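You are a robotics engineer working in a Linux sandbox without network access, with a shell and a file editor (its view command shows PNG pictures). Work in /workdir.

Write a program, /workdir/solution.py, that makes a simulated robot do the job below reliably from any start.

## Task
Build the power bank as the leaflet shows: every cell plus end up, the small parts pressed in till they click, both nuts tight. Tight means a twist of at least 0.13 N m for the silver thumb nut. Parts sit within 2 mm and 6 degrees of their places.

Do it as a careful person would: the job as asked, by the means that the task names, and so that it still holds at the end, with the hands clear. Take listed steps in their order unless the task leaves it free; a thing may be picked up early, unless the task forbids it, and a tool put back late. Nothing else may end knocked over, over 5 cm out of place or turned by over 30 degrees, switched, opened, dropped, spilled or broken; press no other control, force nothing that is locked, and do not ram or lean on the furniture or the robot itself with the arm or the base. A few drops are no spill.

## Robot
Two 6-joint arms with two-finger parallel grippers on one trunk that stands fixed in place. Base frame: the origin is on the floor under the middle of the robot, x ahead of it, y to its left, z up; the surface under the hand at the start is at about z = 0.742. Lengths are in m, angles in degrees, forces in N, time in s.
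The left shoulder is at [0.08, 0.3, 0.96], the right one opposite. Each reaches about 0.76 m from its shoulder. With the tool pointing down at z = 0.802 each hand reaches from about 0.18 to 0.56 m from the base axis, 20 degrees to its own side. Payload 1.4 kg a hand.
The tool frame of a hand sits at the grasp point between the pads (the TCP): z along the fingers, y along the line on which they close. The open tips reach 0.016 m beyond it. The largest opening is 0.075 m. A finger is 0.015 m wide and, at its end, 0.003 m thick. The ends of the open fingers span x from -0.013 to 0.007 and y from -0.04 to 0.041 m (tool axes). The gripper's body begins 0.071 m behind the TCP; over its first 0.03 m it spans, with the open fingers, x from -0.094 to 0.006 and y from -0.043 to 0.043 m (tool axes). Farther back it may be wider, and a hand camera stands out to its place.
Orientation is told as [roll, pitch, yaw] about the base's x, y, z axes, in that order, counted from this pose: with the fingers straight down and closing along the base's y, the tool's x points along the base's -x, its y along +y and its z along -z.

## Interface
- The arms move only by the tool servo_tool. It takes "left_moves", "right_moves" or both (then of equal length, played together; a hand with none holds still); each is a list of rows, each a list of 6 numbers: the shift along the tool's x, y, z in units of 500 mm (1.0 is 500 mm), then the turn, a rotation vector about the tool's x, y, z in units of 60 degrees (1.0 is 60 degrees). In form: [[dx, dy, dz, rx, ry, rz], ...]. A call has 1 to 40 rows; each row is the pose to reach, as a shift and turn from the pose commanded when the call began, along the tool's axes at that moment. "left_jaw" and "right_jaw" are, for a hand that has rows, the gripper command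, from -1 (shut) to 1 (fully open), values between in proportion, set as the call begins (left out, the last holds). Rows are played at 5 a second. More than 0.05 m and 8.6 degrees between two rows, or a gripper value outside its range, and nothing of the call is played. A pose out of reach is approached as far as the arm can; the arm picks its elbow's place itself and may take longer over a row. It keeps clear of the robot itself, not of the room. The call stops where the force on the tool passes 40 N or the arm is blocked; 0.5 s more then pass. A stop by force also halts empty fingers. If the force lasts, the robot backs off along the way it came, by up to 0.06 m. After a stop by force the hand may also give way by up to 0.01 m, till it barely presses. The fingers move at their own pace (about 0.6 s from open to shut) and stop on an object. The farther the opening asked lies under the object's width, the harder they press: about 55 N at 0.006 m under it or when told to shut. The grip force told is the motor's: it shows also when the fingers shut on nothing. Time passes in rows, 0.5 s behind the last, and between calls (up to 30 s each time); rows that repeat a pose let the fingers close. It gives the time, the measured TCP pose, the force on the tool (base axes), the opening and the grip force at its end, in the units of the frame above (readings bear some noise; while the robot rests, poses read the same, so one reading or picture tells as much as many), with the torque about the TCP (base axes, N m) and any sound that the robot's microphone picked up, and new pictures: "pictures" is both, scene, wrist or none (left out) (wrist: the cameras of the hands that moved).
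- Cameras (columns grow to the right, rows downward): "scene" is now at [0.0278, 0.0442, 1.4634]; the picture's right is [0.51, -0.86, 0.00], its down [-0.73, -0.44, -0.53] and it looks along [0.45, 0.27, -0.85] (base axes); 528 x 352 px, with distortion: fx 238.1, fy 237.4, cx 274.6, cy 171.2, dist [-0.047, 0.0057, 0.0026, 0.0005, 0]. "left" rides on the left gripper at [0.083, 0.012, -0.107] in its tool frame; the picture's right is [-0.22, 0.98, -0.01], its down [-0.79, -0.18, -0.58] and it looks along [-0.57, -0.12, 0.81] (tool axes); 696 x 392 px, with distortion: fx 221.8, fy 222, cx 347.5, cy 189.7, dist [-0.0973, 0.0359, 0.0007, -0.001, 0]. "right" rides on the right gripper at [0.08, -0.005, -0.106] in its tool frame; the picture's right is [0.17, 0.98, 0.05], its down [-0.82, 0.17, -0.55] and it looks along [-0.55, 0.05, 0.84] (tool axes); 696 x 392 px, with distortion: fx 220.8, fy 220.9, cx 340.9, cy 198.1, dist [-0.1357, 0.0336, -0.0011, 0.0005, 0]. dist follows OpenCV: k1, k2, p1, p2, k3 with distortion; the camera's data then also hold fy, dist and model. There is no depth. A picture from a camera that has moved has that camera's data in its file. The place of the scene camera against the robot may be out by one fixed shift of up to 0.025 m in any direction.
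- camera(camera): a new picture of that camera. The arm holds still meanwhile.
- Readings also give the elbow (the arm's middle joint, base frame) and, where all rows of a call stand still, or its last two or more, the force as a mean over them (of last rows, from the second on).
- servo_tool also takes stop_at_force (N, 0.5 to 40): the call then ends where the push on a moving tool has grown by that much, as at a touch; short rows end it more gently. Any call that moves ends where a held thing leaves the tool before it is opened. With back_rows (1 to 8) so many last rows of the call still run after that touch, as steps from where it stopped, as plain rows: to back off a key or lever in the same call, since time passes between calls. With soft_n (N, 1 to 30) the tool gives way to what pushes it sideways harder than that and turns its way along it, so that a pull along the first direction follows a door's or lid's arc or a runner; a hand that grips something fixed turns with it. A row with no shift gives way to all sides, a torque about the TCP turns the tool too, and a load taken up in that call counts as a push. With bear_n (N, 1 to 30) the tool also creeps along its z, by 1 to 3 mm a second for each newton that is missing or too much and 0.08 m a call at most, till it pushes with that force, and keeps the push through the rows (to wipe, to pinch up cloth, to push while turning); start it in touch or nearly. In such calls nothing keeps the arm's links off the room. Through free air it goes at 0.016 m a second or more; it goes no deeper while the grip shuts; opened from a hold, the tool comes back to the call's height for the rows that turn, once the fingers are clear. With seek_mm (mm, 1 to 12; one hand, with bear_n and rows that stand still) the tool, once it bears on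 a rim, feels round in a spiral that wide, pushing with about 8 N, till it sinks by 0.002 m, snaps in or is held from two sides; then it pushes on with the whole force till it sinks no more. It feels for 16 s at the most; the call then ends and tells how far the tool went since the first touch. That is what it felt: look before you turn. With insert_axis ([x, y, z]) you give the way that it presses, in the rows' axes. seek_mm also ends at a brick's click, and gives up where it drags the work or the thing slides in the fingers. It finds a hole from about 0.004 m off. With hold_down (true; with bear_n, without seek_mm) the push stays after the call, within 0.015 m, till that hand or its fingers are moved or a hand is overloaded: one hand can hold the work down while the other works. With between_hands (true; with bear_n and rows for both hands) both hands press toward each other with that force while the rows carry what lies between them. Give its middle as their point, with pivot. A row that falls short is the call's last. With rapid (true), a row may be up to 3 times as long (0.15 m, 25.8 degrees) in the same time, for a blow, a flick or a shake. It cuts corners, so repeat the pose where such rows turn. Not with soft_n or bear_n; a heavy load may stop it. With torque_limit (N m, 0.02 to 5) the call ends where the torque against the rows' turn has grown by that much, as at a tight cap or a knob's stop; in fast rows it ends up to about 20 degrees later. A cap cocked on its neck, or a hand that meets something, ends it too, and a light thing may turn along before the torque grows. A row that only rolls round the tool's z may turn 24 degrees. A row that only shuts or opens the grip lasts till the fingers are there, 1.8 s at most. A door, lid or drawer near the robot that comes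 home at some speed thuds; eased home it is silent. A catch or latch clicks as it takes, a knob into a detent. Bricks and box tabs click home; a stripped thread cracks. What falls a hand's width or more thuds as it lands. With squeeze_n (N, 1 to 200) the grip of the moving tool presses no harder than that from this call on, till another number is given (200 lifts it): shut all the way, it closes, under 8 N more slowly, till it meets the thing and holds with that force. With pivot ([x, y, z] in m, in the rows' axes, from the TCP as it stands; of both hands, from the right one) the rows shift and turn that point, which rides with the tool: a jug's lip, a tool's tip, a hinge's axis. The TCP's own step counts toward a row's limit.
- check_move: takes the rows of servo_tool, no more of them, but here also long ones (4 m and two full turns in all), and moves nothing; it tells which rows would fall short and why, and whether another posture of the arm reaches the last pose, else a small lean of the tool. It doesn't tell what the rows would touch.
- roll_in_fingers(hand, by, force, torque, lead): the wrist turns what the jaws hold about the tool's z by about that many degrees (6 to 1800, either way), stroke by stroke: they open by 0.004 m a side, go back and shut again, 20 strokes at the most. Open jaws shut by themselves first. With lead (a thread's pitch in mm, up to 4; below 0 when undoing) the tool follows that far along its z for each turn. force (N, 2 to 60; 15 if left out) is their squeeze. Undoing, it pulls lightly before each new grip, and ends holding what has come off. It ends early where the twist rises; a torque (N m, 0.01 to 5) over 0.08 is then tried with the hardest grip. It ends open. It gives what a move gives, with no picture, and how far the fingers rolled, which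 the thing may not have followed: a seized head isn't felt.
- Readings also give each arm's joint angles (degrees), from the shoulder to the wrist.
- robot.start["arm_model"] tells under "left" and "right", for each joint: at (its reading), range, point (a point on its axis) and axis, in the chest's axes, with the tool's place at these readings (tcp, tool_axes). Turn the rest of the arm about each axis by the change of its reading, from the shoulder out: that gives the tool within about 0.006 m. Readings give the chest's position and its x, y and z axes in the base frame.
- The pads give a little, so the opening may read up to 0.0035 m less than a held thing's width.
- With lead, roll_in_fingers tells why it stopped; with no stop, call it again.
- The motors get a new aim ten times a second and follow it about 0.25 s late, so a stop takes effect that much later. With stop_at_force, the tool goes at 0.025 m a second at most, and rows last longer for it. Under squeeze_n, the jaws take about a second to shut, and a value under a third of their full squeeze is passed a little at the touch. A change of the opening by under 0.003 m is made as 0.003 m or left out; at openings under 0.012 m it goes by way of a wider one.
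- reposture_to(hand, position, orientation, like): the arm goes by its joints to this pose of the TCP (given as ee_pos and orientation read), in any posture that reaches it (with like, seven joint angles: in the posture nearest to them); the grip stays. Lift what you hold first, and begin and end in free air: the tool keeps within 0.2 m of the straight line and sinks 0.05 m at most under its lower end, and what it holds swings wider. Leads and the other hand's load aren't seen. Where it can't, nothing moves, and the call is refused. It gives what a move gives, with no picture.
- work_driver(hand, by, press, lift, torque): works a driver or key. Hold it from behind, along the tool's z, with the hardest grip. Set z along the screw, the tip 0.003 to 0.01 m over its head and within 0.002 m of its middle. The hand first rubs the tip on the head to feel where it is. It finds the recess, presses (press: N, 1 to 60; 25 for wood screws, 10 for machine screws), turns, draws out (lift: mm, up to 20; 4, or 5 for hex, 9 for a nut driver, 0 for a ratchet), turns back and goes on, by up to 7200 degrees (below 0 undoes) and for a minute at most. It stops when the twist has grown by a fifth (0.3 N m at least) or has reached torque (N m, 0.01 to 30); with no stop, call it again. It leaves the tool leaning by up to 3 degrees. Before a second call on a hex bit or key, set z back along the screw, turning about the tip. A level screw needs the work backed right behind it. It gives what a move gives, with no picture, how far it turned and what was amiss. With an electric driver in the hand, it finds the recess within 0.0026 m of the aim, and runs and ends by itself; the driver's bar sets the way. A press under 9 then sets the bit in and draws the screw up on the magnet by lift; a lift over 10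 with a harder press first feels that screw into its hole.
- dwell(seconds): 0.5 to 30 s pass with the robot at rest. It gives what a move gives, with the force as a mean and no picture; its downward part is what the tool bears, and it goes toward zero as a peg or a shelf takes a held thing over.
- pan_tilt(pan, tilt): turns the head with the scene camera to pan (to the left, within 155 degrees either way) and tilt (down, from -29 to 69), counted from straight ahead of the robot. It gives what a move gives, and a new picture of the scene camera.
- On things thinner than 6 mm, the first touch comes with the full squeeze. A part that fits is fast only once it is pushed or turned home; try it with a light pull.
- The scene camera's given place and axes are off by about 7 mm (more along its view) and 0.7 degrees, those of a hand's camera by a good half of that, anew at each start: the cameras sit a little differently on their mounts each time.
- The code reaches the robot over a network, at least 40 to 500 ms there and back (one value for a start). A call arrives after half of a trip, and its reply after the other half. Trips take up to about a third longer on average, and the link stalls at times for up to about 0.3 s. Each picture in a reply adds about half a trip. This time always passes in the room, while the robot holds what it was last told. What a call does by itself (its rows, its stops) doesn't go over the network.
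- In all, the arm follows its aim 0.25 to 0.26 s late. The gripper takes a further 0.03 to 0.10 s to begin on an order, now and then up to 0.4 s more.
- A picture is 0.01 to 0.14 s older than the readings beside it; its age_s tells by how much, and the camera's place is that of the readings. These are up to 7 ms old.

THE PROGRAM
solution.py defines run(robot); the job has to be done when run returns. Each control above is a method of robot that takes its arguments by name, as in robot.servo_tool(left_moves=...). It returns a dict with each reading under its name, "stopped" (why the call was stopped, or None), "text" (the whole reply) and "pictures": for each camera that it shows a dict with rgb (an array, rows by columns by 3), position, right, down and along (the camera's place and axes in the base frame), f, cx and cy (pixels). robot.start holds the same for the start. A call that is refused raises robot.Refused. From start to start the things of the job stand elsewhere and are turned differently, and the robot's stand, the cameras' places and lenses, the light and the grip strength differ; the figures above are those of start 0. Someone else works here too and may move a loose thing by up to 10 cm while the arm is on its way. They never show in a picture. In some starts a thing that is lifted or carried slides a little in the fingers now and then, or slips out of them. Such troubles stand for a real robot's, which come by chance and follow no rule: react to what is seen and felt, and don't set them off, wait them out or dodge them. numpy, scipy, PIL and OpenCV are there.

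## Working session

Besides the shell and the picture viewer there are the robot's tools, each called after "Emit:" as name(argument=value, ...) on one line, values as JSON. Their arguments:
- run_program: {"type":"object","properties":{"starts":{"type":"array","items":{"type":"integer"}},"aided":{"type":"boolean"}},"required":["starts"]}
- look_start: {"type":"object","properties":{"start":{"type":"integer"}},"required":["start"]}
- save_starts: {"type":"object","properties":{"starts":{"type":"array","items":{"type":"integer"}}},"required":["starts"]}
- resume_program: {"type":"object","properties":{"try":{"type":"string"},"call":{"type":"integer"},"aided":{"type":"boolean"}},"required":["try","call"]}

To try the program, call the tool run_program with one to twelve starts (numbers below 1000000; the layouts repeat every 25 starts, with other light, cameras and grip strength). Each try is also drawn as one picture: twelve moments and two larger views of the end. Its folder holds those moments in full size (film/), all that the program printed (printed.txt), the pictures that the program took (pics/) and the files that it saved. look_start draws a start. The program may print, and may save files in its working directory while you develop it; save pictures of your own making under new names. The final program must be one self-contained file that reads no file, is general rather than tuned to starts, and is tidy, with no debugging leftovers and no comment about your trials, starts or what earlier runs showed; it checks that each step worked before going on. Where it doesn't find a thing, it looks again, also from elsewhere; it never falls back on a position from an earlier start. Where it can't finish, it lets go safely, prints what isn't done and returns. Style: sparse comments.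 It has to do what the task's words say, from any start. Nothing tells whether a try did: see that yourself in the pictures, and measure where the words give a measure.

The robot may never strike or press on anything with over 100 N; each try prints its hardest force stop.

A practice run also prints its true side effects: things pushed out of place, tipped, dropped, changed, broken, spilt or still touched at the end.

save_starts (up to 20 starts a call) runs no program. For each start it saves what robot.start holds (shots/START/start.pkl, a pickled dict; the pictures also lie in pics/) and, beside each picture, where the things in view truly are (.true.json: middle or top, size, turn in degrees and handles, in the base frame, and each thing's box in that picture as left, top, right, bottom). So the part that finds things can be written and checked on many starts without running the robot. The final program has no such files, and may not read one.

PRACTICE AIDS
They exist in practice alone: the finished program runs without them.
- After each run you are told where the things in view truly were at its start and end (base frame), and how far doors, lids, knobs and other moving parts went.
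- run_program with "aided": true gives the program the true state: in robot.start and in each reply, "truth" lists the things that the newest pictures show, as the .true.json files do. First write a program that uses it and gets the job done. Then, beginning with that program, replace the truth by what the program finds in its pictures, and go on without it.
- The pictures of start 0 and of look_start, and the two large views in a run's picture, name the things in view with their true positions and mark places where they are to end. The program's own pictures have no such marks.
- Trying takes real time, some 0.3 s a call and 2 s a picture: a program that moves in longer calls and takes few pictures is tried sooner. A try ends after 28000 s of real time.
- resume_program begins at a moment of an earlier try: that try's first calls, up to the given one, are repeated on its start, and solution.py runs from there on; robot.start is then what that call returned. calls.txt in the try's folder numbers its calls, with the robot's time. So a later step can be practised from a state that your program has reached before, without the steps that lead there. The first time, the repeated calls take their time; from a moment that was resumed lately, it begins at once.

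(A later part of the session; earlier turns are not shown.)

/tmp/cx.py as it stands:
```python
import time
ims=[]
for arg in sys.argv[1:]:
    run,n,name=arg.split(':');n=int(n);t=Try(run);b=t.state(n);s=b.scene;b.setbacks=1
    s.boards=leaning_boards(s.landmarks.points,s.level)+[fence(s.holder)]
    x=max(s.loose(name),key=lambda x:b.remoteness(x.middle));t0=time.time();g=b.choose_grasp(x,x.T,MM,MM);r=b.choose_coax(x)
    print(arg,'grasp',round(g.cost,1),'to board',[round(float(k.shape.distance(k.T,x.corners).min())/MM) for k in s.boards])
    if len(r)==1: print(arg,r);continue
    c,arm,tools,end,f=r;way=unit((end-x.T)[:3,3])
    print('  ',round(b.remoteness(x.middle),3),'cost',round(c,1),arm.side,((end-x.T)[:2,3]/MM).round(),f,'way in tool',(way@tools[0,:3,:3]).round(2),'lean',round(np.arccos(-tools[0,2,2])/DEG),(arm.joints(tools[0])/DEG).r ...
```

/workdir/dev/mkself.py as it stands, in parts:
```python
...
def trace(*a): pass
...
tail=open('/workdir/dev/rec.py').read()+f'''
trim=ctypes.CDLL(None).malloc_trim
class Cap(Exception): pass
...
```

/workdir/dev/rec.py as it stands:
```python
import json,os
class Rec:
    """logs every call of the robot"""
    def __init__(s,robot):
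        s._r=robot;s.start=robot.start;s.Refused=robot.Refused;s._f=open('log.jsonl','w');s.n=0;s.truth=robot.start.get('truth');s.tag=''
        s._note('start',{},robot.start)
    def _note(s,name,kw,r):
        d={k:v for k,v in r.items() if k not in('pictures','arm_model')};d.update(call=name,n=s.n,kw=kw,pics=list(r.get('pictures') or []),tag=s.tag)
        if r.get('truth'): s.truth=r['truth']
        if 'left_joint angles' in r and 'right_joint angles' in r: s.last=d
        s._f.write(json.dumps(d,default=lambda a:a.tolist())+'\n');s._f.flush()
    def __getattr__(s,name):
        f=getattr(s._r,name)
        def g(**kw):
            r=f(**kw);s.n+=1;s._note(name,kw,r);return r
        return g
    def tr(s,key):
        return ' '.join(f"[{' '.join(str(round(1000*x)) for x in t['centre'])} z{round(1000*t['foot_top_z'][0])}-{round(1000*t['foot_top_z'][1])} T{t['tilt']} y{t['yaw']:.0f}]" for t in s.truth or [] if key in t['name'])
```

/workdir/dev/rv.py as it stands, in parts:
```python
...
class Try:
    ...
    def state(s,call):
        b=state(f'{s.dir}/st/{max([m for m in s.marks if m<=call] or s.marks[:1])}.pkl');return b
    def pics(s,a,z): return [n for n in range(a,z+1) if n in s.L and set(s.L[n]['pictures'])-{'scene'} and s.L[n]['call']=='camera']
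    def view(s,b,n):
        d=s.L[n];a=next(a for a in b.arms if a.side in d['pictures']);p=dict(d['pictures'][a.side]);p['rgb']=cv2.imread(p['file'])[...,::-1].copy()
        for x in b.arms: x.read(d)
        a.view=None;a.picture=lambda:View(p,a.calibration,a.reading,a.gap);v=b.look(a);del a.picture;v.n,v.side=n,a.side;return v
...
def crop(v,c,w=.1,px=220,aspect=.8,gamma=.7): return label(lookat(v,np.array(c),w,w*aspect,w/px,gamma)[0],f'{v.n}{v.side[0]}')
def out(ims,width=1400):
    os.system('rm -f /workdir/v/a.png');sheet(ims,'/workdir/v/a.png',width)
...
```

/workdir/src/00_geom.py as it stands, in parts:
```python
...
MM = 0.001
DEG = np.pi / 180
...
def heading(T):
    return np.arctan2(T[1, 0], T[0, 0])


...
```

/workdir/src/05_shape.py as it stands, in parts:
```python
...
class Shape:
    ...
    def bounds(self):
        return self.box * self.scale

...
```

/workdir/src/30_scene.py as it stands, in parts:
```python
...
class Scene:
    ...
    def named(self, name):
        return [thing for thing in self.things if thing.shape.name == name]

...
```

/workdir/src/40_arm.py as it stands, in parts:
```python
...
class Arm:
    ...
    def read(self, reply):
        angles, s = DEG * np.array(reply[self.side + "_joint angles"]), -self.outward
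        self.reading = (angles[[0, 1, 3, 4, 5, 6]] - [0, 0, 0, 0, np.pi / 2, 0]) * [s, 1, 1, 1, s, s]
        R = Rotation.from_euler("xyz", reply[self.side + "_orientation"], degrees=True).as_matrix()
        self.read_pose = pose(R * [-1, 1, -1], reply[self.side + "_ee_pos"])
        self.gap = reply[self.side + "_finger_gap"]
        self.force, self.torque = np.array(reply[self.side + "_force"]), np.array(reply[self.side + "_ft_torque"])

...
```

```bash
cd /workdir && head -n -42 src/70_job.py
```

```text
# ---------------------------------------------------------------- the job

# A part, what it goes on and where, the height and play of each mouth on its way in, and where it is let go (mm).
Step = collections.namedtuple("Step", "name base at z mouths release")
STEPS = [
    *(Step("pink cell", "holder", at, 4, [(66, 2.2), (18, 0.8)], 11) for at in POCKETS[:4]),
    *(Step("green cell", "holder", at, 4, [(66, 2.2), (18, 0.8)], 11) for at in POCKETS[4:]),
    Step("contact plate", "holder", (0, 0), 69.8, [(30, 1.2)], 1),
    Step("charge board", "contact plate", (0, 0), 4.8, [(1.2, 0.5)], 1),
    Step("lamp chip", "charge board", LAMP_AT, 3, [(1.6, 0.5)], 1),
    Step("port block", "charge board", PORT_AT, 3, [(1.6, 0.5)], 1),
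    Step("sleeve", "holder", (0, 0), 16.2, [(84, 3), (58, 2), (6, 0.5)], 0.5),
    Step("top plate", "holder", (0, 0), 86.2, [(13, 0.5)], 1),
    *(Step("nut", "top plate", at, 6, [(6.8, 0.4)], 4) for at in STUDS),
    Step("button", "top plate", BUTTON_AT, 0, [(6, 0.3)], 1),
    Step("dome", "top plate", LAMP_AT, 0, [(6, 0.4)], 1),
]
SNAPS = "charge board", "lamp chip", "port block", "button", "dome"


class Seat:
    def __init__(self, step, scene):
        self.name, self.base, self.clicked, self.pressed = step.name, scene.named(step.base)[0], False, 0
        scale = self.base.shape.scale
        self.T, self.mouths, self.release = shift(*scale * np.array([*step.at, step.z])), scale * np.array(step.mouths), scale * step.release
        self.hover = self.mouths[0, 0] + 8 * MM

    def at(self, height=0.0):
        return self.base.T @ shift(z=height) @ self.T

    def nearest(self, thing):
        """The one of the seat's equal poses that is turned most like the thing."""
        return min(alike(thing.shape, self.at()), key=lambda T: norm(offset(T, thing.T)[3:]))

    def miss(self, thing):
        """How far the thing lies beside and over its seat, and how far it is turned."""
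        d = offset(self.nearest(thing), thing.T)
        return norm(d[:2]), d[2], norm(d[3:5 if thing.shape.round else 6])

    def holds(self, thing):
        beside, over, turned = self.miss(thing)
        slack = 2 if self.name in (*FLAT, "nut") else 1
        return beside < 2 * MM * slack and turned < 5 * DEG * slack and -3 * MM < over < self.mouths[-1, 0] + 2 * MM


class Builder(Handler):
    """Follows the leaflet, and looks after each step at what has come of it."""

    def take_stock(self):
        ahead = 0.52 * unit(np.multiply(self.robot.start["pictures"]["scene"]["along"], [1, 1, 0]))
        for arm in self.arms:
            arm.rest = arm.beside(ahead)
            arm.play([arm.aim_for(arm.rest)], gap=0.02)
        centre = self.work_centre(ahead)
        for aside in 0, 0.12, -0.12:
            with contextlib.suppress(Trouble):
                scene = Scene(self.survey(centre + [0, aside, 0], Arm.picture))
                mosaic = Mosaic(scene.views, *scene.AREA)
                scene.find_holder(mosaic)
                self.scene = scene
                break
        else:
            raise Trouble("the cell holder is not to be seen")
        found = scene.find_parts(mosaic) + scene.find_parts(mosaic, any_lie=True)
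        scene.map_table(mosaic)
        scene.boards.append(fence(scene.holder))
        for arm in self.arms:
            arm.rest = arm.beside(scene.holder.middle, 52)
        self.suspect([thing for thing in found if thing.shape.name in PARTS
                      and (thing.shape.name == "nut" or not thing.upright or thing.rating < (0.4 if thing.small else 0.3)
                           or "cell" in thing.shape.name and polarity(thing, scene.views, scene.things) < 0.3)])
        scene.views = []

    def views_of(self, points, count, skip=(), eyes=(), **options):
        views = []
        for k in range(count):
            nearest = sorted(self.arms, key=lambda arm: norm(arm.base - points.mean(0)) + 0.15 * (arm.view in views[k - 1:]))
            arm = next((arm for arm in nearest if self.watch(arm, points, [*eyes, *(view.eye for view in views)], skip=skip, **options)), None)
            views += [self.look(arm)] if arm else []
        return views

    def review(self, thing):
        """Looks closely at a thing from several sides, to see that it is there and how it lies."""
        views = self.views_of(thing.corners + 2 * MM * UP, 3, [thing], slopes=(35, 65))
        self.unsure = [other for other in self.unsure if other is not thing]
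        if views:
            found = self.scene.identify(self.scene.refine(thing, views), views)
            thing.T, thing.rating = found.T, found.rating
            trace("review", thing, thing.middle / MM, round(thing.T[2, 2]), round(thing.rating, 2))
            expected = not thing.dubious or any(norm(place - thing.middle) < 0.06 for _, place in self.lost[-2:])
            pale = (0.31 - 0.012 * max(self.setbacks, 5 * expected)) * (thing.shape.plainness < 1)
            least = max((0.27 - 0.007 * self.setbacks) * thing.shape.plainness, pale)
            if thing.rating * self.scene.nearness(thing) < least or not self.scene.is_real(thing):
                self.scene.mistaken.append(thing)
                self.lose(thing, "was not what it seemed")
            thing.dubious &= thing.rating < 0.38
            thing.reviewed = thing.rating > (0.37 - 0.03 * self.setbacks) * thing.shape.plainness and self.setbacks > 0
        if "cell" in thing.shape.name:
            self.find_plus_end(thing, views)

    def find_plus_end(self, cell, views):
        length, across = 65 * cell.shape.scale, [cell.middle + np.cross(cell.T[:3, 2], UP)] * 2
        for z in length + 2 * MM, -2 * MM:
            if abs(polarity(cell, views, self.scene.things)) < 0.5 and abs(cell.T[2, 2]) < 0.9:
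                views = views + self.views_of(apply(cell.T, 5 * MM * compass(6) + z * UP), 1, eyes=across, slopes=(25, 45))
        trace("polarity", round(polarity(cell, views, self.scene.things), 2))
        if polarity(cell, views, self.scene.things) < -0.3 * cell.upright:
            cell.T = cell.T @ pose(rot(0, np.pi), length * UP)

    def seek(self):
        """Looks for the missing parts, in turn about the places where they were last seen and all over the table."""
        scene = self.scene
        if self.leads:
            self.lost.append(self.leads.pop(0))
            spot = np.array([*self.lost[-1][1][:2], scene.level + 0.02])
            views = self.views_of(spot + np.r_[0.11 * compass(10), 0.05 * compass(6)], 4, slopes=(55, 80), near=0.22)
            area = spot[:2] - 0.2, spot[:2] + 0.2
        else:
            for arm in sorted(self.arms, key=lambda arm: -arm.tool[2, 3]):
                self.park(arm)
            views, area = self.survey(scene.holder.middle + RANDOM.uniform(-0.1, 0.1, 3), self.look), scene.AREA
            self.setbacks, self.leads = self.setbacks + 1, list(dict(self.lost).items())
        if views:
            mosaic = Mosaic(views, *area)
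            self.unsure += [thing for thing in scene.loose() if scene.seems_gone(thing, views)]
            self.suspect(scene.find_parts(mosaic, least=0.4) + scene.find_parts(mosaic, True, 0.25 - 0.012 * self.setbacks))
            scene.note_clutter(scene.clutter.data)

    def suspect(self, things):
        self.unsure += things
        for thing in things:
            thing.dubious = True

    def fetch(self, seat):
        """Picks up a part for the seat, or else does what is needed to get at one."""
        task, things, holder = (seat.at(), seat.release, seat.hover), self.scene.loose(seat.name), self.scene.holder
        things = [t for t in things if (abs(apply(inv(holder.T), t.middle)) < holder.shape.bounds()[1] + 0.015).all()] or things
        plans = [self.choose_grasp(thing, *task) if thing.upright else Plan(np.inf, thing, None, None, None) for thing in things]
        for plan in sorted(plans, key=lambda plan: plan.cost):
            thing = plan.thing
            trace("plan", thing, thing.middle / MM, plan.arm and plan.arm.side, round(plan.cost, 1), plan.arm and round(np.arccos(-plan.grasp.T[2, 2]) / DEG))
            if plan.cost > 9:
                stopover = self.choose_stopover(thing, task) if thing.upright else self.choose_turn(thing)
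                if stopover.cost < plan.cost + 3:
                    return self.shunt(stopover)
            if plan.arm:
                seat.T = inv(seat.base.T) @ plan.goal
                return self.pick(plan)
        self.setbacks += 1
        return self.make_way(thing)

    def make_way(self, thing):
        """Shifts a thing that no hand can pinch, or a loose part that keeps the hands from it."""
        (cost, *coaxing), plan, things = self.choose_coax(thing), None, self.scene.things
        for other in sorted(self.scene.neighbours(thing, 0.09), key=lambda other: other.shape.distance(other.T, thing.middle))[:3]:
            things.remove(other)
            freed = self.choose_coax(thing, min(self.choose_grasp(thing, thing.T, MM, MM).cost / 2, cost - 4))[0] + 4.1
            things.append(other)
            if freed < cost:
                way = self.choose_stopover(other, avoid=thing) if other.upright else self.choose_turn(other)
                cost, plan = (freed, way) if way.arm else (cost, plan)
        trace("make way", round(cost, 1))
        if plan:
            return self.shunt(plan)
        if cost == np.inf:
            self.unsure.append(thing)
            raise Trouble(f"no hand can take the {thing}")
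        return self.coax(thing, *coaxing)

    def shunt(self, plan):
        trace("shunt", plan.thing, plan.arm.side, round(plan.cost, 1), plan.goal[:3, 3] / MM, round(plan.goal[2, 2], 2))
        turned = not plan.thing.upright
        self.pick(plan)
        self.set_down(plan.arm, plan.goal)
        if turned:
            self.unsure.append(plan.thing)

    def sight(self, arm, seat, anew=False):
        """Finds the held part and its seat, with the other hand's camera brought to where it sees both."""
        held, eyes = arm.held, [self.look(a).eye for a in (arm, arm.partner)[:1 + anew]]
        edges = held.shape.balls()[::len(held.shape.balls()) // 24, :3]
        points = np.r_[apply(held.T, edges), apply(seat.at(seat.mouths[-1, 0]), edges[::2])]
        self.watch(arm.partner, points, eyes, (15, 40) if seat.base.shape.name == "top plate" else (25, 60), skip=[held])
        self.gauge(arm, seat.base)

    def drive(self, arm, seat, mouth, depth):
        """Takes a part that has entered the mouth on to the depth, and tells whether it got there."""
        thing = arm.held
        if seat.miss(thing)[1] > depth + 0.5 * MM and not arm.clicked:
            self.slide(arm, seat, depth - MM)
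        if depth > seat.release or "cell" in seat.name and seat.miss(thing)[1] < mouth - 5 * MM:
            return seat.miss(thing)[1] < (mouth + depth) / 2
        if seat.name in ("charge board", "port block") and not arm.clicked:
            self.push(arm, thing.middle, gap=0, squeeze_n=50)
        elif seat.miss(thing)[1] > depth + 1.5 * MM and not arm.clicked and seat.name not in FLAT:
            self.push(arm, thing.middle, (5, 10), gap=0, squeeze_n=50)
        seat.clicked = seat.name in SNAPS and arm.clicked
        if seat.clicked or seat.name in FLAT:
            return True
        self.sight(arm, seat, anew=mouth < 2.5 * MM)
        beside, over, turned = seat.miss(thing)
        trace("   driven", round(beside / MM, 1), round(over / MM, 1), round(turned / DEG, 1))
        if mouth < 2.5 * MM:
            return beside + turned * thing.radius < 1.5 * MM and over < mouth + MM
        return beside < (8 if "cell" in seat.name else 3.5) * MM and over < max(depth + 3.5 * MM, mouth - 8 * MM)

    def pass_mouth(self, arm, seat, mouth, play, depth):
        """Tries again and again, with the other hand's camera at new places, and tells whether the part went in."""
        for attempt in range(8):
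            self.sight(arm, seat, anew=attempt in (2, 4, 6))
            if not self.can_hold(arm, seat.at(seat.release), -2.5 * MM):
                break
            if seat.name == "nut":
                entered = self.thread(arm, seat, mouth, attempt)
            else:
                within = seat.miss(arm.held)[1] < mouth - 3 * MM
                entered = (within or self.enter(arm, seat, mouth, play, attempt)) and self.drive(arm, seat, mouth, depth)
            if entered:
                return True
            self.slide(arm, seat, max(mouth, seat.miss(arm.held)[1]) + 5 * MM)
        return False

    def insert(self, arm, seat):
        """Takes the held part into its seat, and tells whether it went in."""
        self.look(arm)
        if not self.can_hold(arm, seat.at(seat.release), -2.5 * MM):
            return False
        beside, _, turned = seat.miss(arm.held)
        if beside > 4 * MM or turned > 5 * DEG:
            self.travel(arm, arm.joints(seat.at(seat.hover) @ inv(arm.grip)))
        arm.heard, self.focus = "", seat.base
        depths = [*seat.mouths[1:, 0] + 6 * MM, seat.release]
        return all(self.pass_mouth(arm, seat, *mouth, depth) for mouth, depth in zip(seat.mouths, depths))

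    def inspect(self, thing, seat):
        """Finds the part in or on its seat, with both cameras, and from other sides if that leaves doubt."""
        views, start = [self.look(arm) for arm in self.arms], thing.T
        self.scene.track(seat.base, views)
        others = [other for other in self.scene.things if other is not thing]
        for more in 0, 2:
            views, trials = views + self.views_of(thing.corners + 2 * MM * UP, more, [thing]), []
            for T, doubt, trust in (seat.nearest(thing), (0.7, 1.5, 1, 1), 1), (start, (0.7, 1.5, 1, 1), 0.95), (start, (2, 2, 8, 3), 0.8):
                trials.append(Thing(thing.shape, T).doubt(*doubt))
                trials[-1].rating = search(trials[-1], views, others, colour_weight=0.6) * trust
            best = max(trials, key=merit)
            fit([best], views, others, (2, 1.5))
            thing.T, thing.rating = best.T, best.rating
            trace("  inspect", thing, offset(seat.nearest(thing), thing.T) / np.repeat([MM, DEG], 3), [round(100 * t.rating) for t in trials], round(thing.rating, 2), 0)
            if thing.rating > 0.35 or seat.clicked:
                return
        if thing.rating < 0.24:
            self.lose(thing, "is not to be seen in its place")

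    def finish(self, thing, seat):
        """Drives a part that lies in its seat home, and tells whether it is fast there."""
        over, self.focus = seat.miss(thing)[1], seat.base
        if seat.name == "nut":
            if self.screw(thing, seat, np.clip(over, 0, 5 * MM)):
                return True
            self.setbacks += 3
            self.inspect(thing, seat)
        elif seat.clicked if seat.name in SNAPS else over < 1.5 * MM:
            return True
        elif (seat.name in SNAPS or thing.shape.round) and seat.pressed < (4 if seat.name in FLAT else 1):
            way = np.clip(-offset(seat.nearest(thing), thing.T)[:2] / MM, -1, 1)
            askew = seat.name in FLAT and (seat.pressed or norm(way) > 0.6)
            seat.pressed += 1
            seat.clicked = self.press(thing, UP * (3 * MM if seat.name == "charge board" else thing.shape.bounds()[1, 2]),
                                      bool(askew) * unit(seat.nearest(thing)[:3, :2] @ way))
            self.inspect(thing, seat)
        else:
            self.setbacks += 1
            self.fetch(seat)
        return False

    def advance(self, seat):
        """Does the next thing that the step needs, and returns the part once it is home."""
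        arm, self.focus = next((arm for arm in self.arms if arm.held), None), None
        seated = next(filter(seat.holds, self.scene.loose(seat.name)), None)
        self.unsure = [thing for thing in self.unsure if thing in self.scene.loose()]
        self.leads = [lead for lead in self.leads if lead[0] in self.scene.missing() or self.unsure]
        if self.in_the_way:
            idle, self.in_the_way = self.in_the_way, None
            self.park(idle)
        elif arm:
            thing, seat.pressed = arm.held, 0
            if thing.shape.name == seat.name and self.insert(arm, seat):
                self.look(arm)
                self.let_go(arm)
                self.inspect(thing, seat)
                return seat.clicked and thing
            self.setbacks += 1
            self.set_aside(arm)
        elif self.unsure:
            self.review(self.unsure[0])
        elif self.leads or not self.scene.loose(seat.name):
            self.seek()
        elif seated:
```

```bash
cd /workdir && for s in 441 434; do echo == $s; awk '/ADV 14 /{f=1} /ADV 16 /{f=0} f' runs/055_start$s/trace.txt | grep -E "ADV|depth|twist|TROUBLE|inspect|plan" | cut -c1-170 | awk '{printf "%s\n",$0}' | sed 's/  */ /g' | head -70; done
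```

```text
== 441
852 ADV 14 nut t 1895 cpu 151
852 plan nut [ 481.8213635 -396.80150445 728.18282397] right 1.5 25
862 ADV 14 nut t 1919 cpu 152
887 depth [ 5.30178430e+00 4.59334274e+00 2.18990843e-01 1.74486438e-01
889 depth [3.25872765 6.47163013 3.35055277 0.66098935 0.59760572 0.24957091] [ 1.9 1.2 -1.6] thread
910 depth [ 0.56582365 0.45165766 -0.59645997 -0.02381146 0.04446393 0.45306471] [-3.2 -2.6 2.6] thread
914 depth [ 0.58941521 0.49684709 -0.41203345 0.23910798 0.12013235 0.13689877] [0.7 0.5 1.2] thread
916 depth [ 0.32109904 0.686093 6.10393954 0.48355806 0.41267687 -0.01831888] [ 0.8 1.1 -1.7] thread
929 depth [-3.3049189 -3.57886827 0.01693374 0.28661749 -0.15632311 -0.03044295] [-2.3 -1.8 3. ] thread
931 depth [-5.00772668 -2.54392795 2.77799733 0.63383827 0.27994087 -0.05166555] [-1.4 -1.6 -1.4] thread
943 depth [ 0.01107033 0.22919399 -0.57671515 0.01440161 0.2531883 0.24743178] [-1.1 -0.2 0.9] thread
947 depth [-0.01605031 -0.22993533 -0.79686377 0.06358986 0.19615738 -0.01689667] [2.7 1.2 3.3] thread
949 depth [-1.25541485 0.00517874 3.58189259 0.30643854 0.48534823 -0.0595452 ] [ 2.6 0.8 -1.3] thread
961 depth [ 3.39228053e+00 2.16295891e+00 1.50599211e-01 -1.57904967e-02
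963 depth [ 1.31324342e+00 2.05479892e+00 4.45595208e+00 4.22212228e-03
979 depth [ 0.8360511 -0.65933388 -0.71420314 -0.23811591 0.0796614 0.10231459] [-0.5 -0.5 4.6] thread
983 depth [ 0.95397385 -0.75939383 -0.7926278 -0.0286358 -0.10521387 -0.14544766] [-5.7 -3.1 1.2] thread
985 depth [ 1.1995715 -0.82102934 3.41894908 0.10876034 -0.12569136 -0.38500185] [-4.3 -3.8 -1.7] thread
996 depth [-3.24465829 -4.40471654 0.38655936 -0.68586211 0.49716867 0.01987648] [-5. -2.3 3. ] thread
998 depth [-1.92255701 -5.56195552 6.98233424 -0.76081854 0.31922928 -0.04433878] [-2.9 -1.7 -0.8] thread
1006 depth [ 0.24184154 -1.12549281 -0.34854499 0.34856993 -0.09661962 0.0468359 ] [-6. -2.9 3.6] thread
1010 depth [ 0.95293974 -0.88886847 -0.78807088 0.30511748 -0.16003518 0.02563874] [-3.2 -1.8 2.5] thread
1014 inspect nut [ 1.86729875 -0.21949534 5.4166323 0.66458817 -1.00964607 3.13168218] [47, 50, 41] 0.5 0
1014 ADV 14 nut t 2233 cpu 158
1227 twist 0.05 [ 0. 0. 5. -1. 2. 2. 2. 1. 6. 1. 0. 1. 4. 0. 6. 2. 5. 8.
1249 twist 0.04 [ 0. 0. -3. -2. 20. 27. 29.] 16
1252 ADV 15 nut t 3153 cpu 167
1252 plan nut [ 567.78236883 -214.32831302 727.58713831] right 1.3 20
1262 ADV 15 nut t 3176 cpu 168
1276 depth [ 3.91254344 2.85188953 -0.38255333 -0.51245445 0.35898799 0.21042965] [ 0.7 -0.5 3.8] thread
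1278 depth [ 1.77850843 4.72195145 1.33710346 -0.01336511 0.88805406 0.01081406] [-3.4 -1.9 -2.5] thread
1285 depth [ 1.01771282e-03 -2.75385662e-01 -1.22710071e+00 -9.51537959e-02
1289 depth [ 0.26741438 -0.70159351 -1.08647795 -0.14156302 0.4396251 0.1346076 ] [-1.3 0.4 0.9] thread
1291 depth [-0.06764704 -0.35472172 -0.83348345 -0.03987701 0.53301441 0.12096497] [ 4.7 2.1 -3.2] thread
1293 depth [ 0.13503761 -0.59508302 1.41685966 0.00984404 0.56076881 0.46324813] [ 0.4 1.2 -4.9] thread
1316 depth [-2.03138592 -1.35355898 -0.63420808 0.10850797 0.69347325 0.32599986] [-5.3 -1.2 2. ] thread
1318 depth [-2.1524994 -1.02554653 -0.1198889 0.28683975 0.63703556 0.36874486] [-2.9 -0.7 -4.8] thread
1320 depth [-1.89034109 -1.00257245 0.68715276 0.32637618 0.61936853 0.56760958] [-5.7 -2.2 -7.3] thread
1330 depth [-0.79280893 0.72883242 -0.80197995 0.15635544 0.19376269 0.05524663] [-3.5 -1.7 -0.5] thread
1334 depth [-0.78913536 0.97671277 -0.79447723 0.17677123 0.23442711 -0.05534023] [-0.5 -0.1 -0.1] thread
1336 depth [-0.74207947 1.06085212 0.26478364 0.29654618 0.2076434 0.01212444] [-2.9 0.2 -5.6] thread
1361 depth [ 1.38726862 1.47091356 0.96682347 -0.073713 -0.6399834 -0.21850749] [-0.9 -1.2 0. ] thread
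1363 depth [ 0.81331793 1.52218179 0.82992812 0.04715364 -0.61903407 -0.06088417] [ 2.1 0.4 -4.7] thread
1365 depth [ 0.83670272 1.39975139 4.10917977 0.14184152 -0.56798477 0.15571935] [ 1.2 2.4 -5.7] thread
1380 depth [-1.01929652 1.20551706 -0.78929777 0.07466376 0.42260716 0.19649541] [-3.9 -1.3 -0.7] thread
1380 depth [-1.01929652 1.20551706 -0.78929777 0.07466376 0.42260716 0.19649541] [-3.9 -1.3 -0.7] thread
1384 inspect nut [ 0.62552283 0.09236767 5.57652 -0.50872554 -0.06662421 -0.42501785] [48, 50, 42] 0.5 0
1384 ADV 15 nut t 3420 cpu 173
1489 twist 0.03 [ 0. 0. -3. -1. 3. 1. -1. 1. 3. 4. 0. 1. -0. -1. -3. 3. -4. 0.
1524 twist 0.03 [ 0. 0. 14. 24. 20. 20. 25. 25.] 17
== 434
974 ADV 14 nut t 2725 cpu 194
974 plan nut [ 456.3751551 -360.33891654 759.16212723] right 1.5 35
986 ADV 14 nut t 2757 cpu 195
1000 depth [-3.16600389 5.1372257 0.42169423 0.44681727 -0.65958103 0.14371941] [-1.3 -1.4 2.2] thread
1002 depth [-4.41798229 2.11508765 3.65605945 -0.22355522 -0.23875944 -0.09810788] [ 3.7 2.4 -0.5] thread
1013 depth [-0.36439403 0.5029799 -0.55791054 -0.16808061 -0.03915164 0.15372607] [-1.8 -2.1 0.2] thread
1017 depth [-0.58875339 0.64871774 -0.57259918 -0.11831028 -0.17120748 0.10244059] [-3.2 -1.4 2. ] thread
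1019 depth [-0.88763226 0.28216052 5.77058376 -0.27088043 -0.05303505 -0.10583265] [-1.5 -1.6 -2. ] thread
1030 depth [ 4.94893896 -0.98317308 0.06350859 0.24286489 -0.11092015 0.20414763] [ 0.4 -0.4 2.9] thread
1032 depth [ 3.85700697e+00 -4.01243225e+00 4.05182772e+00 -3.96326074e-01
1038 depth [-0.31232654 1.40154406 -1.07082291 0.02067546 0.04656658 0.05145565] [-4.6 -3.7 -1. ] thread
1042 depth [-0.92964268 1.53641427 -1.07990712 0.0601102 0.25398875 0.2680648 ] [-1.4 -2. -0.3] thread
1046 inspect nut [ 0.52468323 0.98599495 5.03503551 1.17110576 -2.31833809 -0.57523658] [52, 51, 43] 0.52 0
1046 ADV 14 nut t 2905 cpu 198
1181 twist 0.05 [ 0. 0. -0. 5. 7. 3. 8. -0. 10. 5. 1. -0. 16. 15. 20. 21. 24. 23.] 17
1184 ADV 15 nut t 3564 cpu 201
1228 ADV 15 nut t 3650 cpu 211
1236 ADV 15 nut t 3697 cpu 214
1236 plan nut [ 419.45667208 -156.19815967 753.82475566] right 1.6 20
1252 ADV 15 nut t 3737 cpu 215
1266 depth [-3.48567012 3.82042656 0.52885523 0.096259 -0.00865504 0.0678547 ] [ 1.3 -0.4 3.8] thread
1268 depth [-3.89339676 1.72103664 3.8757258 -0.37045526 0.11525883 0.01693849] [-1.8 -0.7 -0.3] thread
1279 depth [ 0.63740091 0.25941813 -0.48386386 -0.16089596 -0.09217899 0.04743558] [1.1 1.1 3.7] thread
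1283 depth [ 0.30833121 0.02879033 -0.72126572 -0.3362055 0.00153106 -0.03949885] [0.4 0.3 1.8] thread
1287 inspect nut [-0.8625822 -0.27766016 5.56542857 0.49659264 -0.31955492 -0.31671754] [49, 45, 38] 0.49 0
1287 ADV 15 nut t 3830 cpu 217
1465 twist 0.03 [ 0. 0. -0. -1. -1. 2. 1. -2. -3. -0. 3. 6. 4. 3. 2. 6. -1. 8.
1506 twist 0.06 [ 0. 0. -4. -3. -7. -7. -1. -1. 1. -3. -3. -7. -1. 2. 1. 2. 4. -1.
1573 twist 0.04 [ 0. 0. 5. 4. -5. 1. 12. 15. 17. 16. 15. 13. 20. 12. 18. 16. 17. 21.
```

```bash
cd /workdir && sed -i "s/^trim=ctypes.CDLL(None).malloc_trim/trim=ctypes.CDLL(None).malloc_trim;np.set_printoptions(precision=1,suppress=True,linewidth=900)/" dev/mkself.py && python - <<'E'
import re,glob
for f in glob.glob('/workdir/runs/055_*/trace.txt'):
    t=open(f).read()
    t=re.sub(r'\n (?=[ \-\d])',' ',t)
    t=re.sub(r'-?\d+\.\d{4,}(e[+-]\d+)?',lambda m:'%.1f'%float(m.group(0)),t)
    t=re.sub(r'(?<=[\d\[.]) {2,}(?=[\d\-\]])',' ',t)
    open(f,'w').write(t)
E
cat dev/tr.sh; cat dev/tt.py; for s in 402 410 412 423 426 432 434 438 441 443; do echo == $s; awk '/ADV 14 /{f=1} /ADV 16 /{f=0} f' runs/055_start$s/trace.txt | awk '/stroke/{n++; if($3<15)m++} /thread/{t++} /inspect/{print $1,"insp thr",t; t=0} /twist/{print $1,"strokes",n,"missed",m,"twists",NF-6,"last",$(NF-3),$(NF-2),$(NF-1),$NF;n=0;m=0} /TROUBLE/{print}' | tr '\n' '|'; echo; done
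```

```text
#!/bin/bash
# tr.sh run from to [exclude regex]
awk -v a=$2 -v b=$3 '$1>=a && $1<=b' /workdir/runs/$1/trace.txt | grep -Ev "${4:-^$}" | sed -E 's/ +/ /g; s/\[ /[/g; s/ \]/]/g; s/([0-9]\.[0-9])[0-9] /\1 /g; s/([0-9]\.[0-9])[0-9]\]/\1]/g; s/array//g; s/np.float64//g' | cut -c1-${W:-170}
"""tt.py run key from to : prints the truth of things when it changes"""
import sys,json
def log(run): return [json.loads(l) for l in open(f'/workdir/runs/{run}/log.jsonl')]
def fmt(t): return f"[{' '.join(str(round(1000*x)) for x in t['centre'])} z{round(1000*t['foot_top_z'][0])} T{t['tilt']} y{t['yaw']:.0f}]"
if __name__=='__main__':
    run,key,a,b=sys.argv[1:5];tol=float(sys.argv[5])/1000 if len(sys.argv)>5 else .0015;seen=[]
    for d in log(run):
        for t in d.get('truth') or []:
            if key in t['name'] and not any(o['name']==t['name'] and max(abs(x-y) for x,y in zip(o['centre'],t['centre']))<tol and abs(o['tilt']-t['tilt'])<3 for o in seen):
                seen.append(t)
                if int(a)<=d['n']<=int(b): print(d['n'],fmt(t),end=' ')
    print()
== 402
993 insp thr 4|1060 strokes 9 missed  twists 12 last 20. 37. 34.] 18|1066 TROUBLE the nut is no longer where it was |1125 insp thr 4|1229 strokes 15 missed 0 twists 11 last 20. 20. 26.] 18|
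== 410
1180 insp thr 15|1260 strokes 12 missed  twists 9 last 16. 22. 23.] 17|1315 TROUBLE the button was not what it seemed |1529 insp thr 17|1730 strokes 32 missed 0 twists 9 last -0. -1. -2.] 18|1788 strokes 5 missed 0 twists 17 last 13. 8. 9.] 17|1812 strokes 0 missed 0 twists 10 last 27. 27. 23.] 17|
== 412
864 insp thr 9|975 strokes 17 missed  twists 17 last 22. 17. 23.] 17|1033 insp thr 4|1197 strokes 15 missed 0 twists 20 last -3. -1. -1.] 17|1249 strokes 3 missed 0 twists 14 last 18. 21. 22.] 17|
== 423
999 insp thr 4|1058 strokes 11 missed  twists 9 last 20. 24. 24.] 17|1128 insp thr 4|1248 strokes 15 missed 0 twists 17 last 19. 21. 23.] 17|
== 426
825 insp thr 4|889 strokes 11 missed  twists 12 last 16. 24. 19.] 18|936 insp thr 4|993 strokes 10 missed 0 twists 11 last 20. 23. 22.] 18|
== 432
1117 insp thr 4|1203 strokes 12 missed  twists 14 last 19. 20. 24.] 18|1293 insp thr 9|1427 strokes 16 missed 0 twists 19 last 13. 13. 9.] 17|1484 strokes 0 missed 0 twists 31 last 9. 3. 7.] 18|1503 strokes 0 missed 0 twists 7 last 20. 25. 18.] 18|
== 434
1046 insp thr 9|1181 strokes 20 missed  twists 17 last 21. 24. 23.] 17|1287 insp thr 4|1465 strokes 16 missed 0 twists 24 last 7. 6. -0.] 18|1506 strokes 0 missed 0 twists 27 last -6. -1. 1.] 17|1573 strokes 3 missed 1 twists 21 last 16. 19. 25.] 17|
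== 438
882 TROUBLE the nut is no longer where it was |966 insp thr 9|1025 strokes 12 missed  twists 11 last 19. 22. 24.] 19|1072 insp thr 4|1141 strokes 12 missed 1 twists 9 last 22. 21. 23.] 19|
== 441
1014 insp thr 19|1227 strokes 18 missed  twists 29 last 7. 2. 9.] 16|1249 strokes 0 missed 0 twists 6 last 20. 27. 29.] 16|1384 insp thr 17|1489 strokes 21 missed 0 twists 24 last 3. 3. 3.] 18|1524 strokes 3 missed 0 twists 7 last 20. 25. 25.] 17|
== 443
1112 insp thr 4|1169 strokes 8 missed  twists 22 last 19. 21. 21.] 18|1262 insp thr 4|1396 strokes 18 missed 0 twists 19 last -0. 1. 3.] 17|1445 strokes 3 missed 0 twists 16 last 16. 17. 22.] 17|
```

```bash
cd /workdir && W=150 dev/tr.sh 055_start405 530 735 "miss|trim|ADV"; python dev/tt.py 055_start405 "contact" 0 740
```

```text
532 depth [-0.9 -0.8 -4.9 -0.4 0.4 0.1] [0.4 0.4 -1.1] stir
538 inspect green cell [-0.3 -1.1 -0.1 -1.2 0.5 1.3] [76, 38, 34] 0.7 0
538 plan contact plate [702.6 -11.1 739.7] None inf None
538 make way 15.4
538 shunt charge board left 10.8 [380. -60. 725.8] 1.0
541 seen [-0.5 -0.0 0.3] 0.3 0.7 89
557 sunk [-0.3 -0.5 -0.1]
558 seen [1.0 0.6 -0.1] 0.2 0.7 56
560 gap 33.0 33.8
561 gauge [-0.1 -0.2 0.9 0.8 0.7 0.7] [25] 0.4 None
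564 gauge [0.8 -0.3 0.7 0.7 -1.2 0.9] [28, 25] 0.6 None
566 gauge [-0.1 0.1 0.4 -0.5 -1.0 0.1] [25, 24] 0.5 None
568 plan contact plate [702.6 -11.1 739.7] None inf None
568 make way 13.5
568 coax contact plate right [-6.8 5.1] 1.2 [18.9 87.9 33.1 8.2 -15.1 -91.6] 53 0.7
597 lies contact plate [(176, 20, 0), (179, 15, 0), (1, 8, 0), (3, 8, 0), (176, 19, 0), (175, 17, 0), (2, 10, 0)]
597 review contact plate [700.5 -12.2 740.3] -1 0.2
597 TROUBLE the contact plate was not what it seemed 
606 found [(contact plate, 65)]
613 lies contact plate [(10, 60, 297), (3, 27, 50), (2, 25, 41), (174, 29, 15), (10, 60, 297), (10, 60, 297), (10, 60, 297)]
613 review contact plate [733.7 -24.6 738.1] 1 0.6
613 plan contact plate [733.7 -24.6 738.1] None inf None
613 make way 8.3
613 shunt lamp chip right 4.8 [340. 20. 725.8] 1.0
616 seen [0.3 0.1 -0.1] 0.5 0.7 44
628 sunk [0.1 -0.5 0.4]
629 seen [0.7 0.2 -0.3] 0.4 0.7 29
631 gap 15.8 16.9
632 gauge [-0.1 0.1 0.3 -0.3 -0.1 0.3] [61] 0.9 None
636 gauge [0.2 0.3 -0.2 3.0 0.5 0.5] [29, 25] 0.7 None
638 gauge [-0.2 1.4 -0.5 2.2 0.5 0.8] [34, 27] 0.8 None
640 plan contact plate [733.7 -24.6 738.1] None inf None
640 make way 8.9
640 shunt button left 5.2 [340. -20. 725.8] 1.0
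645 seen [3.1 1.0 -0.5] 0.5 0.8 42
651 seen [-0.5 -0.2 0.3] 0.3 0.7 26
653 gap 11.2 11.5
654 gauge [0.2 -0.2 1.0 -0.2 -0.7 -0.1] [36] 0.8 None
658 gauge [-0.5 -0.2 0.2 -0.3 0.9 -0.1] [34, 27] 0.7 None
660 gauge [-0.3 -0.1 0.1 -0.0 -0.1 0.1] [23, 18] 0.8 None
662 plan contact plate [733.7 -24.6 738.1] None inf None
662 make way 20.9
662 coax contact plate right [1.5 -2.8] 1.2 [25.1 77.4 49.1 3.7 9.2 59.2] 51 0.728
681 lies contact plate [(9, 68, 359), (174, 51, 65), (4, 27, 52), (175, 34, 26), (9, 68, 359), (169, 58, 82), (9, 68, 358)]
681 review contact plate [740.1 -19.3 736.9] 1 0.68
681 plan contact plate [740.1 -19.3 736.9] None inf None
681 make way 22.4
681 coax contact plate right [-1.4 2.9] 1.2 [19.3 82.2 44.6 -0.6 -8.9 -74.0] 55 0.735
702 lies contact plate [(8, 69, 387), (174, 42, 53), (178, 39, 38), (2, 24, 28), (8, 69, 387), (169, 52, 75), (171, 66, 117)]
702 review contact plate [742.9 -18.6 736.7] 1 0.69
702 plan contact plate [742.9 -18.6 736.7] None inf None
702 make way 22.8
702 coax contact plate right [-1.1 3.0] 1.2 [21.4 83.3 37.8 6.8 1.1 -43.2] 53 0.738
721 lies contact plate [(8, 68, 359), (7, 66, 340), (174, 50, 64), (1, 28, 59), (8, 68, 359), (8, 68, 359), (172, 60, 86)]
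721 review contact plate [752.8 -24.1 736.0] 1 0.68
721 plan contact plate [752.8 -24.1 736.0] None inf None
721 make way inf
721 TROUBLE no hand can take the contact plate 
726 lies contact plate [(8, 70, 373), (8, 70, 373), (8, 70, 372), (173, 55, 75), (8, 70, 373), (8, 70, 373), (8, 70, 373)]
726 review contact plate [753.2 -24.4 735.5] 1 0.7
726 plan contact plate [753.2 -24.4 735.5] None inf None
726 make way inf
726 TROUBLE no hand can take the contact plate 
730 lies contact plate [(8, 66, 344), (8, 66, 344), (6, 59, 295), (173, 56, 76), (8, 66, 344), (8, 66, 344), (8, 66, 344)]
730 review contact plate [753.3 -24.2 735.4] 1 0.66
730 plan contact plate [753.3 -24.2 735.4] None inf None
730 make way inf
730 TROUBLE no hand can take the contact plate 
734 END 2060
0 [704 -18 746 z743 T0 y-93] 587 [731 -32 745 z732 T11 y-166] 588 [734 -31 751 z732 T17 y-166] 589 [735 -31 744 z732 T10 y-165] 673 [741 -26 743 z732 T9 y-143] 694 [744 -26 743 z732 T9 y-148] 713 [754 -31 742 z732 T8 y-180] 
```

```bash
cd /workdir && W=150 dev/tr.sh 055_start429 830 1065 "trim|ADV"; python dev/tt.py 055_start429 "top plate" 0 1070
```

```text
831 gauge [1.7 0.5 0.3 0.1 -1.7 -0.5] [58, 48] 0.7 (([0.4, -0.1, -0.0]), 0.81, [100, 135], (0.26))
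831 driven 0.8 2.0 1.7
835 inspect sleeve [-0.2 -0.3 1.1 -0.1 -0.1 0.2] [54, 49, 40] 0.5 0
835 plan top plate [679.7 -63.5 759.6] None inf None
835 make way 27.9
835 coax top plate right [3.7 0.4] 1.2 [6.4 68.6 67.1 0.3 -40.3 27.1] 58 0.667
841 miss [-3.7 -1.5 -0.3] 2.2 5
843 miss [2.5 0.3 4.7] 0.7 6
859 lies top plate [(0, 69, 398), (0, 69, 397), (1, 43, 189), (0, 69, 398), (0, 69, 398), (1, 43, 189)]
859 review top plate [678.8 -57.0 759.6] 1 0.69
859 plan top plate [678.8 -57.0 759.6] None inf None
859 make way 27.4
859 coax top plate left [3.7 0.0] 1.2 [-25.1 70.1 58.0 14.5 5.4 -101.6] 39 0.668
866 miss [1.2 1.8 -0.2] 1.2 214
868 miss [-0.7 -2.6 2.0] 1.4 221
870 miss [-0.2 0.0 -1.1] 0.1 218
886 lies top plate [(0, 71, 438), (0, 71, 438), (0, 71, 438), (0, 71, 438), (0, 71, 438), (0, 71, 438)]
886 review top plate [686.7 -59.9 760.0] 1 0.71
886 plan top plate [686.7 -59.9 760.0] None inf None
886 make way 23.7
886 coax top plate right [-3.6 0.9] 1.2 [14.6 86.0 25.7 18.4 -15.4 -55.4] 52 0.668
890 miss [-3.2 -0.4 -6.4] 4.3 66
892 miss [-1.9 0.1 -0.1] 4.3 69
893 STOP None , approached as far as the arm can: row 7 (row 7: the arm is stretched; short by 0.009 m and 1.0 degrees)
894 TROUBLE the right arm fell short 
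903 lies top plate [(0, 71, 442), (0, 71, 442), (0, 71, 442), (0, 71, 442), (0, 71, 442), (0, 71, 442)]
903 review top plate [687.0 -59.6 759.7] 1 0.71
903 plan top plate [687.0 -59.6 759.7] None inf None
903 make way 29.0
903 coax top plate left [3.6 -0.9] 1.2 [-24.0 68.3 66.9 -7.6 3.9 -55.9] 54 0.675
908 miss [1.6 -0.6 0.8] 0.8 19
923 lies top plate [(0, 71, 435), (0, 71, 435), (0, 43, 196), (0, 71, 435), (0, 71, 435), (0, 43, 196)]
923 review top plate [698.2 -64.9 760.0] 1 0.71
923 plan top plate [698.2 -64.9 760.0] None inf None
923 shunt top plate right 17.6 [546.7 -243.7 756.5] 1.0
925 seen [0.0 -0.1 0.0] 0.6 0.9 20
927 miss [-0.5 0.2 -6.4] 11.3 15
929 miss [-2.0 -0.8 -2.4] 7.4 14
931 miss [-0.7 -5.0 6.4] 10.0 18
933 miss [-0.4 3.5 6.0] 10.3 17
935 miss [-3.1 -0.3 -5.7] 10.2 16
937 miss [-0.6 0.1 3.7] 10.1 16
939 miss [2.9 0.8 10.5] 8.4 20
941 miss [-3.0 0.9 -2.3] 10.7 17
943 miss [-2.0 -2.3 -10.3] 8.6 14
944 sunk [-10.9 -3.6 1.1]
945 TROUBLE the hand does not get to the top plate 
945 plan top plate [698.2 -65.0 760.0] None inf None
945 make way inf
945 TROUBLE no hand can take the top plate 
950 lies top plate [(0, 71, 441), (0, 71, 441), (0, 71, 441), (0, 71, 441), (0, 71, 441), (0, 71, 441)]
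950 review top plate [696.5 -61.2 759.8] 1 0.71
950 plan top plate [696.5 -61.2 759.8] None inf None
950 make way inf
950 TROUBLE no hand can take the top plate 
953 lies top plate [(0, 71, 436), (0, 71, 436), (0, 71, 436), (0, 71, 436), (0, 71, 436), (0, 71, 436)]
953 review top plate [696.5 -61.2 759.8] 1 0.71
953 plan top plate [696.5 -61.2 759.8] None inf None
953 shunt top plate right 15.4 [360. 80. 745.9] 1.0
955 seen [-0.4 -0.4 0.1] 0.6 0.9 26
957 miss [-10.2 3.1 -6.0] 11.0 19
959 miss [-0.6 -1.5 0.7] 4.5 24
961 miss [-0.6 -0.3 0.2] 4.6 24
963 miss [-0.3 -0.1 0.9] 8.2 29
965 miss [-0.5 -1.9 -4.9] 7.5 26
967 miss [-1.2 0.6 -4.2] 7.8 26
969 miss [0.3 -0.1 1.9] 7.9 30
971 miss [-9.9 2.6 -11.4] 13.5 20
973 miss [2.0 0.3 6.4] 7.4 29
976 sunk [-8.1 -1.2 -3.1]
977 seen [1.9 -1.6 0.1] 0.4 0.6 20
979 gap 0.0 53.7
981 TROUBLE the top plate was not caught well 
991 found [(top plate, 72)]
995 lies top plate [(0, 71, 438), (0, 71, 438), (0, 48, 240), (0, 71, 438), (0, 71, 438), (0, 48, 240)]
995 review top plate [699.3 -59.9 759.8] 1 0.71
995 plan top plate [699.3 -59.9 759.8] None inf None
995 shunt top plate right 18.7 [546.7 -243.7 756.5] 1.0
997 seen [-0.0 -0.2 0.0] 0.6 0.9 14
999 miss [-3.7 1.5 -4.0] 7.1 15
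1001 miss [-1.0 -1.1 3.8] 5.9 19
1003 miss [-1.3 0.3 -5.6] 9.8 17
1005 miss [-4.3 0.8 -3.4] 7.1 20
1007 miss [-3.9 0.4 -3.2] 6.8 20
1009 miss [-1.8 -3.4 -13.2] 4.3 17
1011 miss [-1.7 1.6 0.5] 5.8 20
1013 miss [0.2 2.0 13.4] 6.7 28
1015 miss [-3.5 0.1 -4.1] 6.3 20
1016 sunk [-4.8 -2.2 0.5]
1017 seen [-1.4 -2.9 0.1] 0.5 0.8 19
1019 gap 0.0 53.7
1021 TROUBLE the top plate was not caught well 
1029 found [(top plate, 72)]
1034 lies top plate [(1, 50, 256), (1, 50, 256), (1, 47, 228), (1, 50, 256), (1, 50, 256), (1, 50, 256)]
1034 review top plate [698.9 -58.3 759.0] 1 0.5
1034 plan top plate [698.9 -58.3 759.0] None inf None
1034 shunt top plate right 15.9 [380. -40. 745.9] 1.0
1037 seen [-0.1 -0.5 -0.0] 0.6 0.9 23
1039 miss [-10.8 3.7 -4.2] 10.9 20
1041 miss [-1.4 1.7 5.7] 8.9 30
1043 miss [-3.6 -0.2 -6.4] 11.3 23
1045 miss [-6.1 -1.3 -12.6] 10.6 22
1047 miss [-1.2 -0.0 0.3] 9.2 29
1049 miss [-1.3 -2.4 1.2] 10.0 29
1051 miss [-0.4 1.1 3.6] 9.2 32
1053 miss [-4.2 0.4 -12.3] 8.8 22
1055 miss [0.4 0.1 5.6] 9.0 33
1057 sunk [-12.4 -0.3 -1.5]
1058 TROUBLE the hand does not get to the top plate 
1062 END 2616
0 [695 -41 763 z760 T0 y85] 850 [693 -35 763 z760 T0 y103] 877 [698 -36 763 z760 T0 y94] 878 [702 -37 763 z760 T0 y90] 915 [713 -42 763 z760 T0 y79] 926 [712 -39 763 z760 T0 y75] 978 [714 -37 763 z760 T0 y76] 998 [713 -35 763 z760 T0 y72] 
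```

```bash
cd /workdir && cat /tmp/cx.py; dev/r <<'E'
from rv import *
ims=[]
t=Try('055.405');b=t.state(568);c=b.scene.named('contact plate')[0].middle
print([(r,r.middle/MM,r.shape.bounds()/MM,heading(r.T)/DEG) for r in b.scene.risers],b.scene.level)
P=t.pics(566,615);print(P)
for n in [P[1],P[5],P[8],P[9],P[-3],P[-1]]: ims.append(crop(t.view(b,n),c,.25,460,.6))
t=Try('055.429');b=t.state(835);c=b.scene.named('top plate')[0].middle
print([(r,r.middle/MM,r.shape.bounds()/MM,heading(r.T)/DEG) for r in b.scene.risers],b.scene.level,b.scene.holder.middle/MM)
P=t.pics(836,950);print(P)
for n in [P[2],P[5],P[6],937,943,P[-1]]: ims.append(crop(t.view(b,n),c,.3,460,.6))
out(ims)
E
```

```text
[(riser, array([702.28, -11.08, 732.43]), array([[-28.61, -11.93,  -9.  ],
       [ 28.61,  11.93,   0.  ]]), np.float64(-91.91245300476272)), (riser, array([667.77, 175.59, 731.69]), array([[-31.34, -14.6 ,  -9.  ],
       [ 31.34,  14.6 ,   0.  ]]), np.float64(-69.69276594736687)), (riser, array([628.67, -10.01, 731.97]), array([[-18.84,  -9.66,  -9.  ],
       [ 18.84,   9.66,   0.  ]]), np.float64(122.07290180058051)), (riser, array([ 665.32, -135.28,  732.03]), array([[-4.86, -4.86, -9.  ],
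       [ 4.86,  4.86,  0.  ]]), np.float64(107.129063060432))] 0.7257795309366605
[566, 573, 575, 577, 579, 592, 594, 597, 599, 600, 604, 606, 607, 609, 613]
[(riser, array([ 608.09, -292.71,  752.38]), array([[-30.3 , -12.64,  -9.  ],
       [ 30.3 ,  12.64,   0.  ]]), np.float64(92.87074497676191)), (riser, array([679.71, -63.52, 752.14]), array([[-33.19, -15.47,  -9.  ],
       [ 33.19,  15.47,   0.  ]]), np.float64(83.08774357141814)), (riser, array([ 546.72, -243.69,  752.03]), array([[-19.96, -10.23,  -9.  ],
       [ 19.96,  10.23,   0.  ]]), np.float64(-90.65937647265389)), (riser, array([ 506.1 , -367.07,  751.82]), array([[-5.15, -5.15, -9.  ],
       [ 5.15,  5.15,  0.  ]]), np.float64(78.72941310057126))] 0.7458523189552395 [550.21 -81.7  801.74]
[839, 841, 843, 853, 857, 859, 864, 866, 868, 870, 880, 884, 886, 888, 890, 892, 898, 901, 903, 906, 908, 917, 920, 923, 925, 927, 929, 931, 933, 935, 937, 939, 941, 943, 947, 948, 950]cat: /tmp/cx.py: No such file or directory
```

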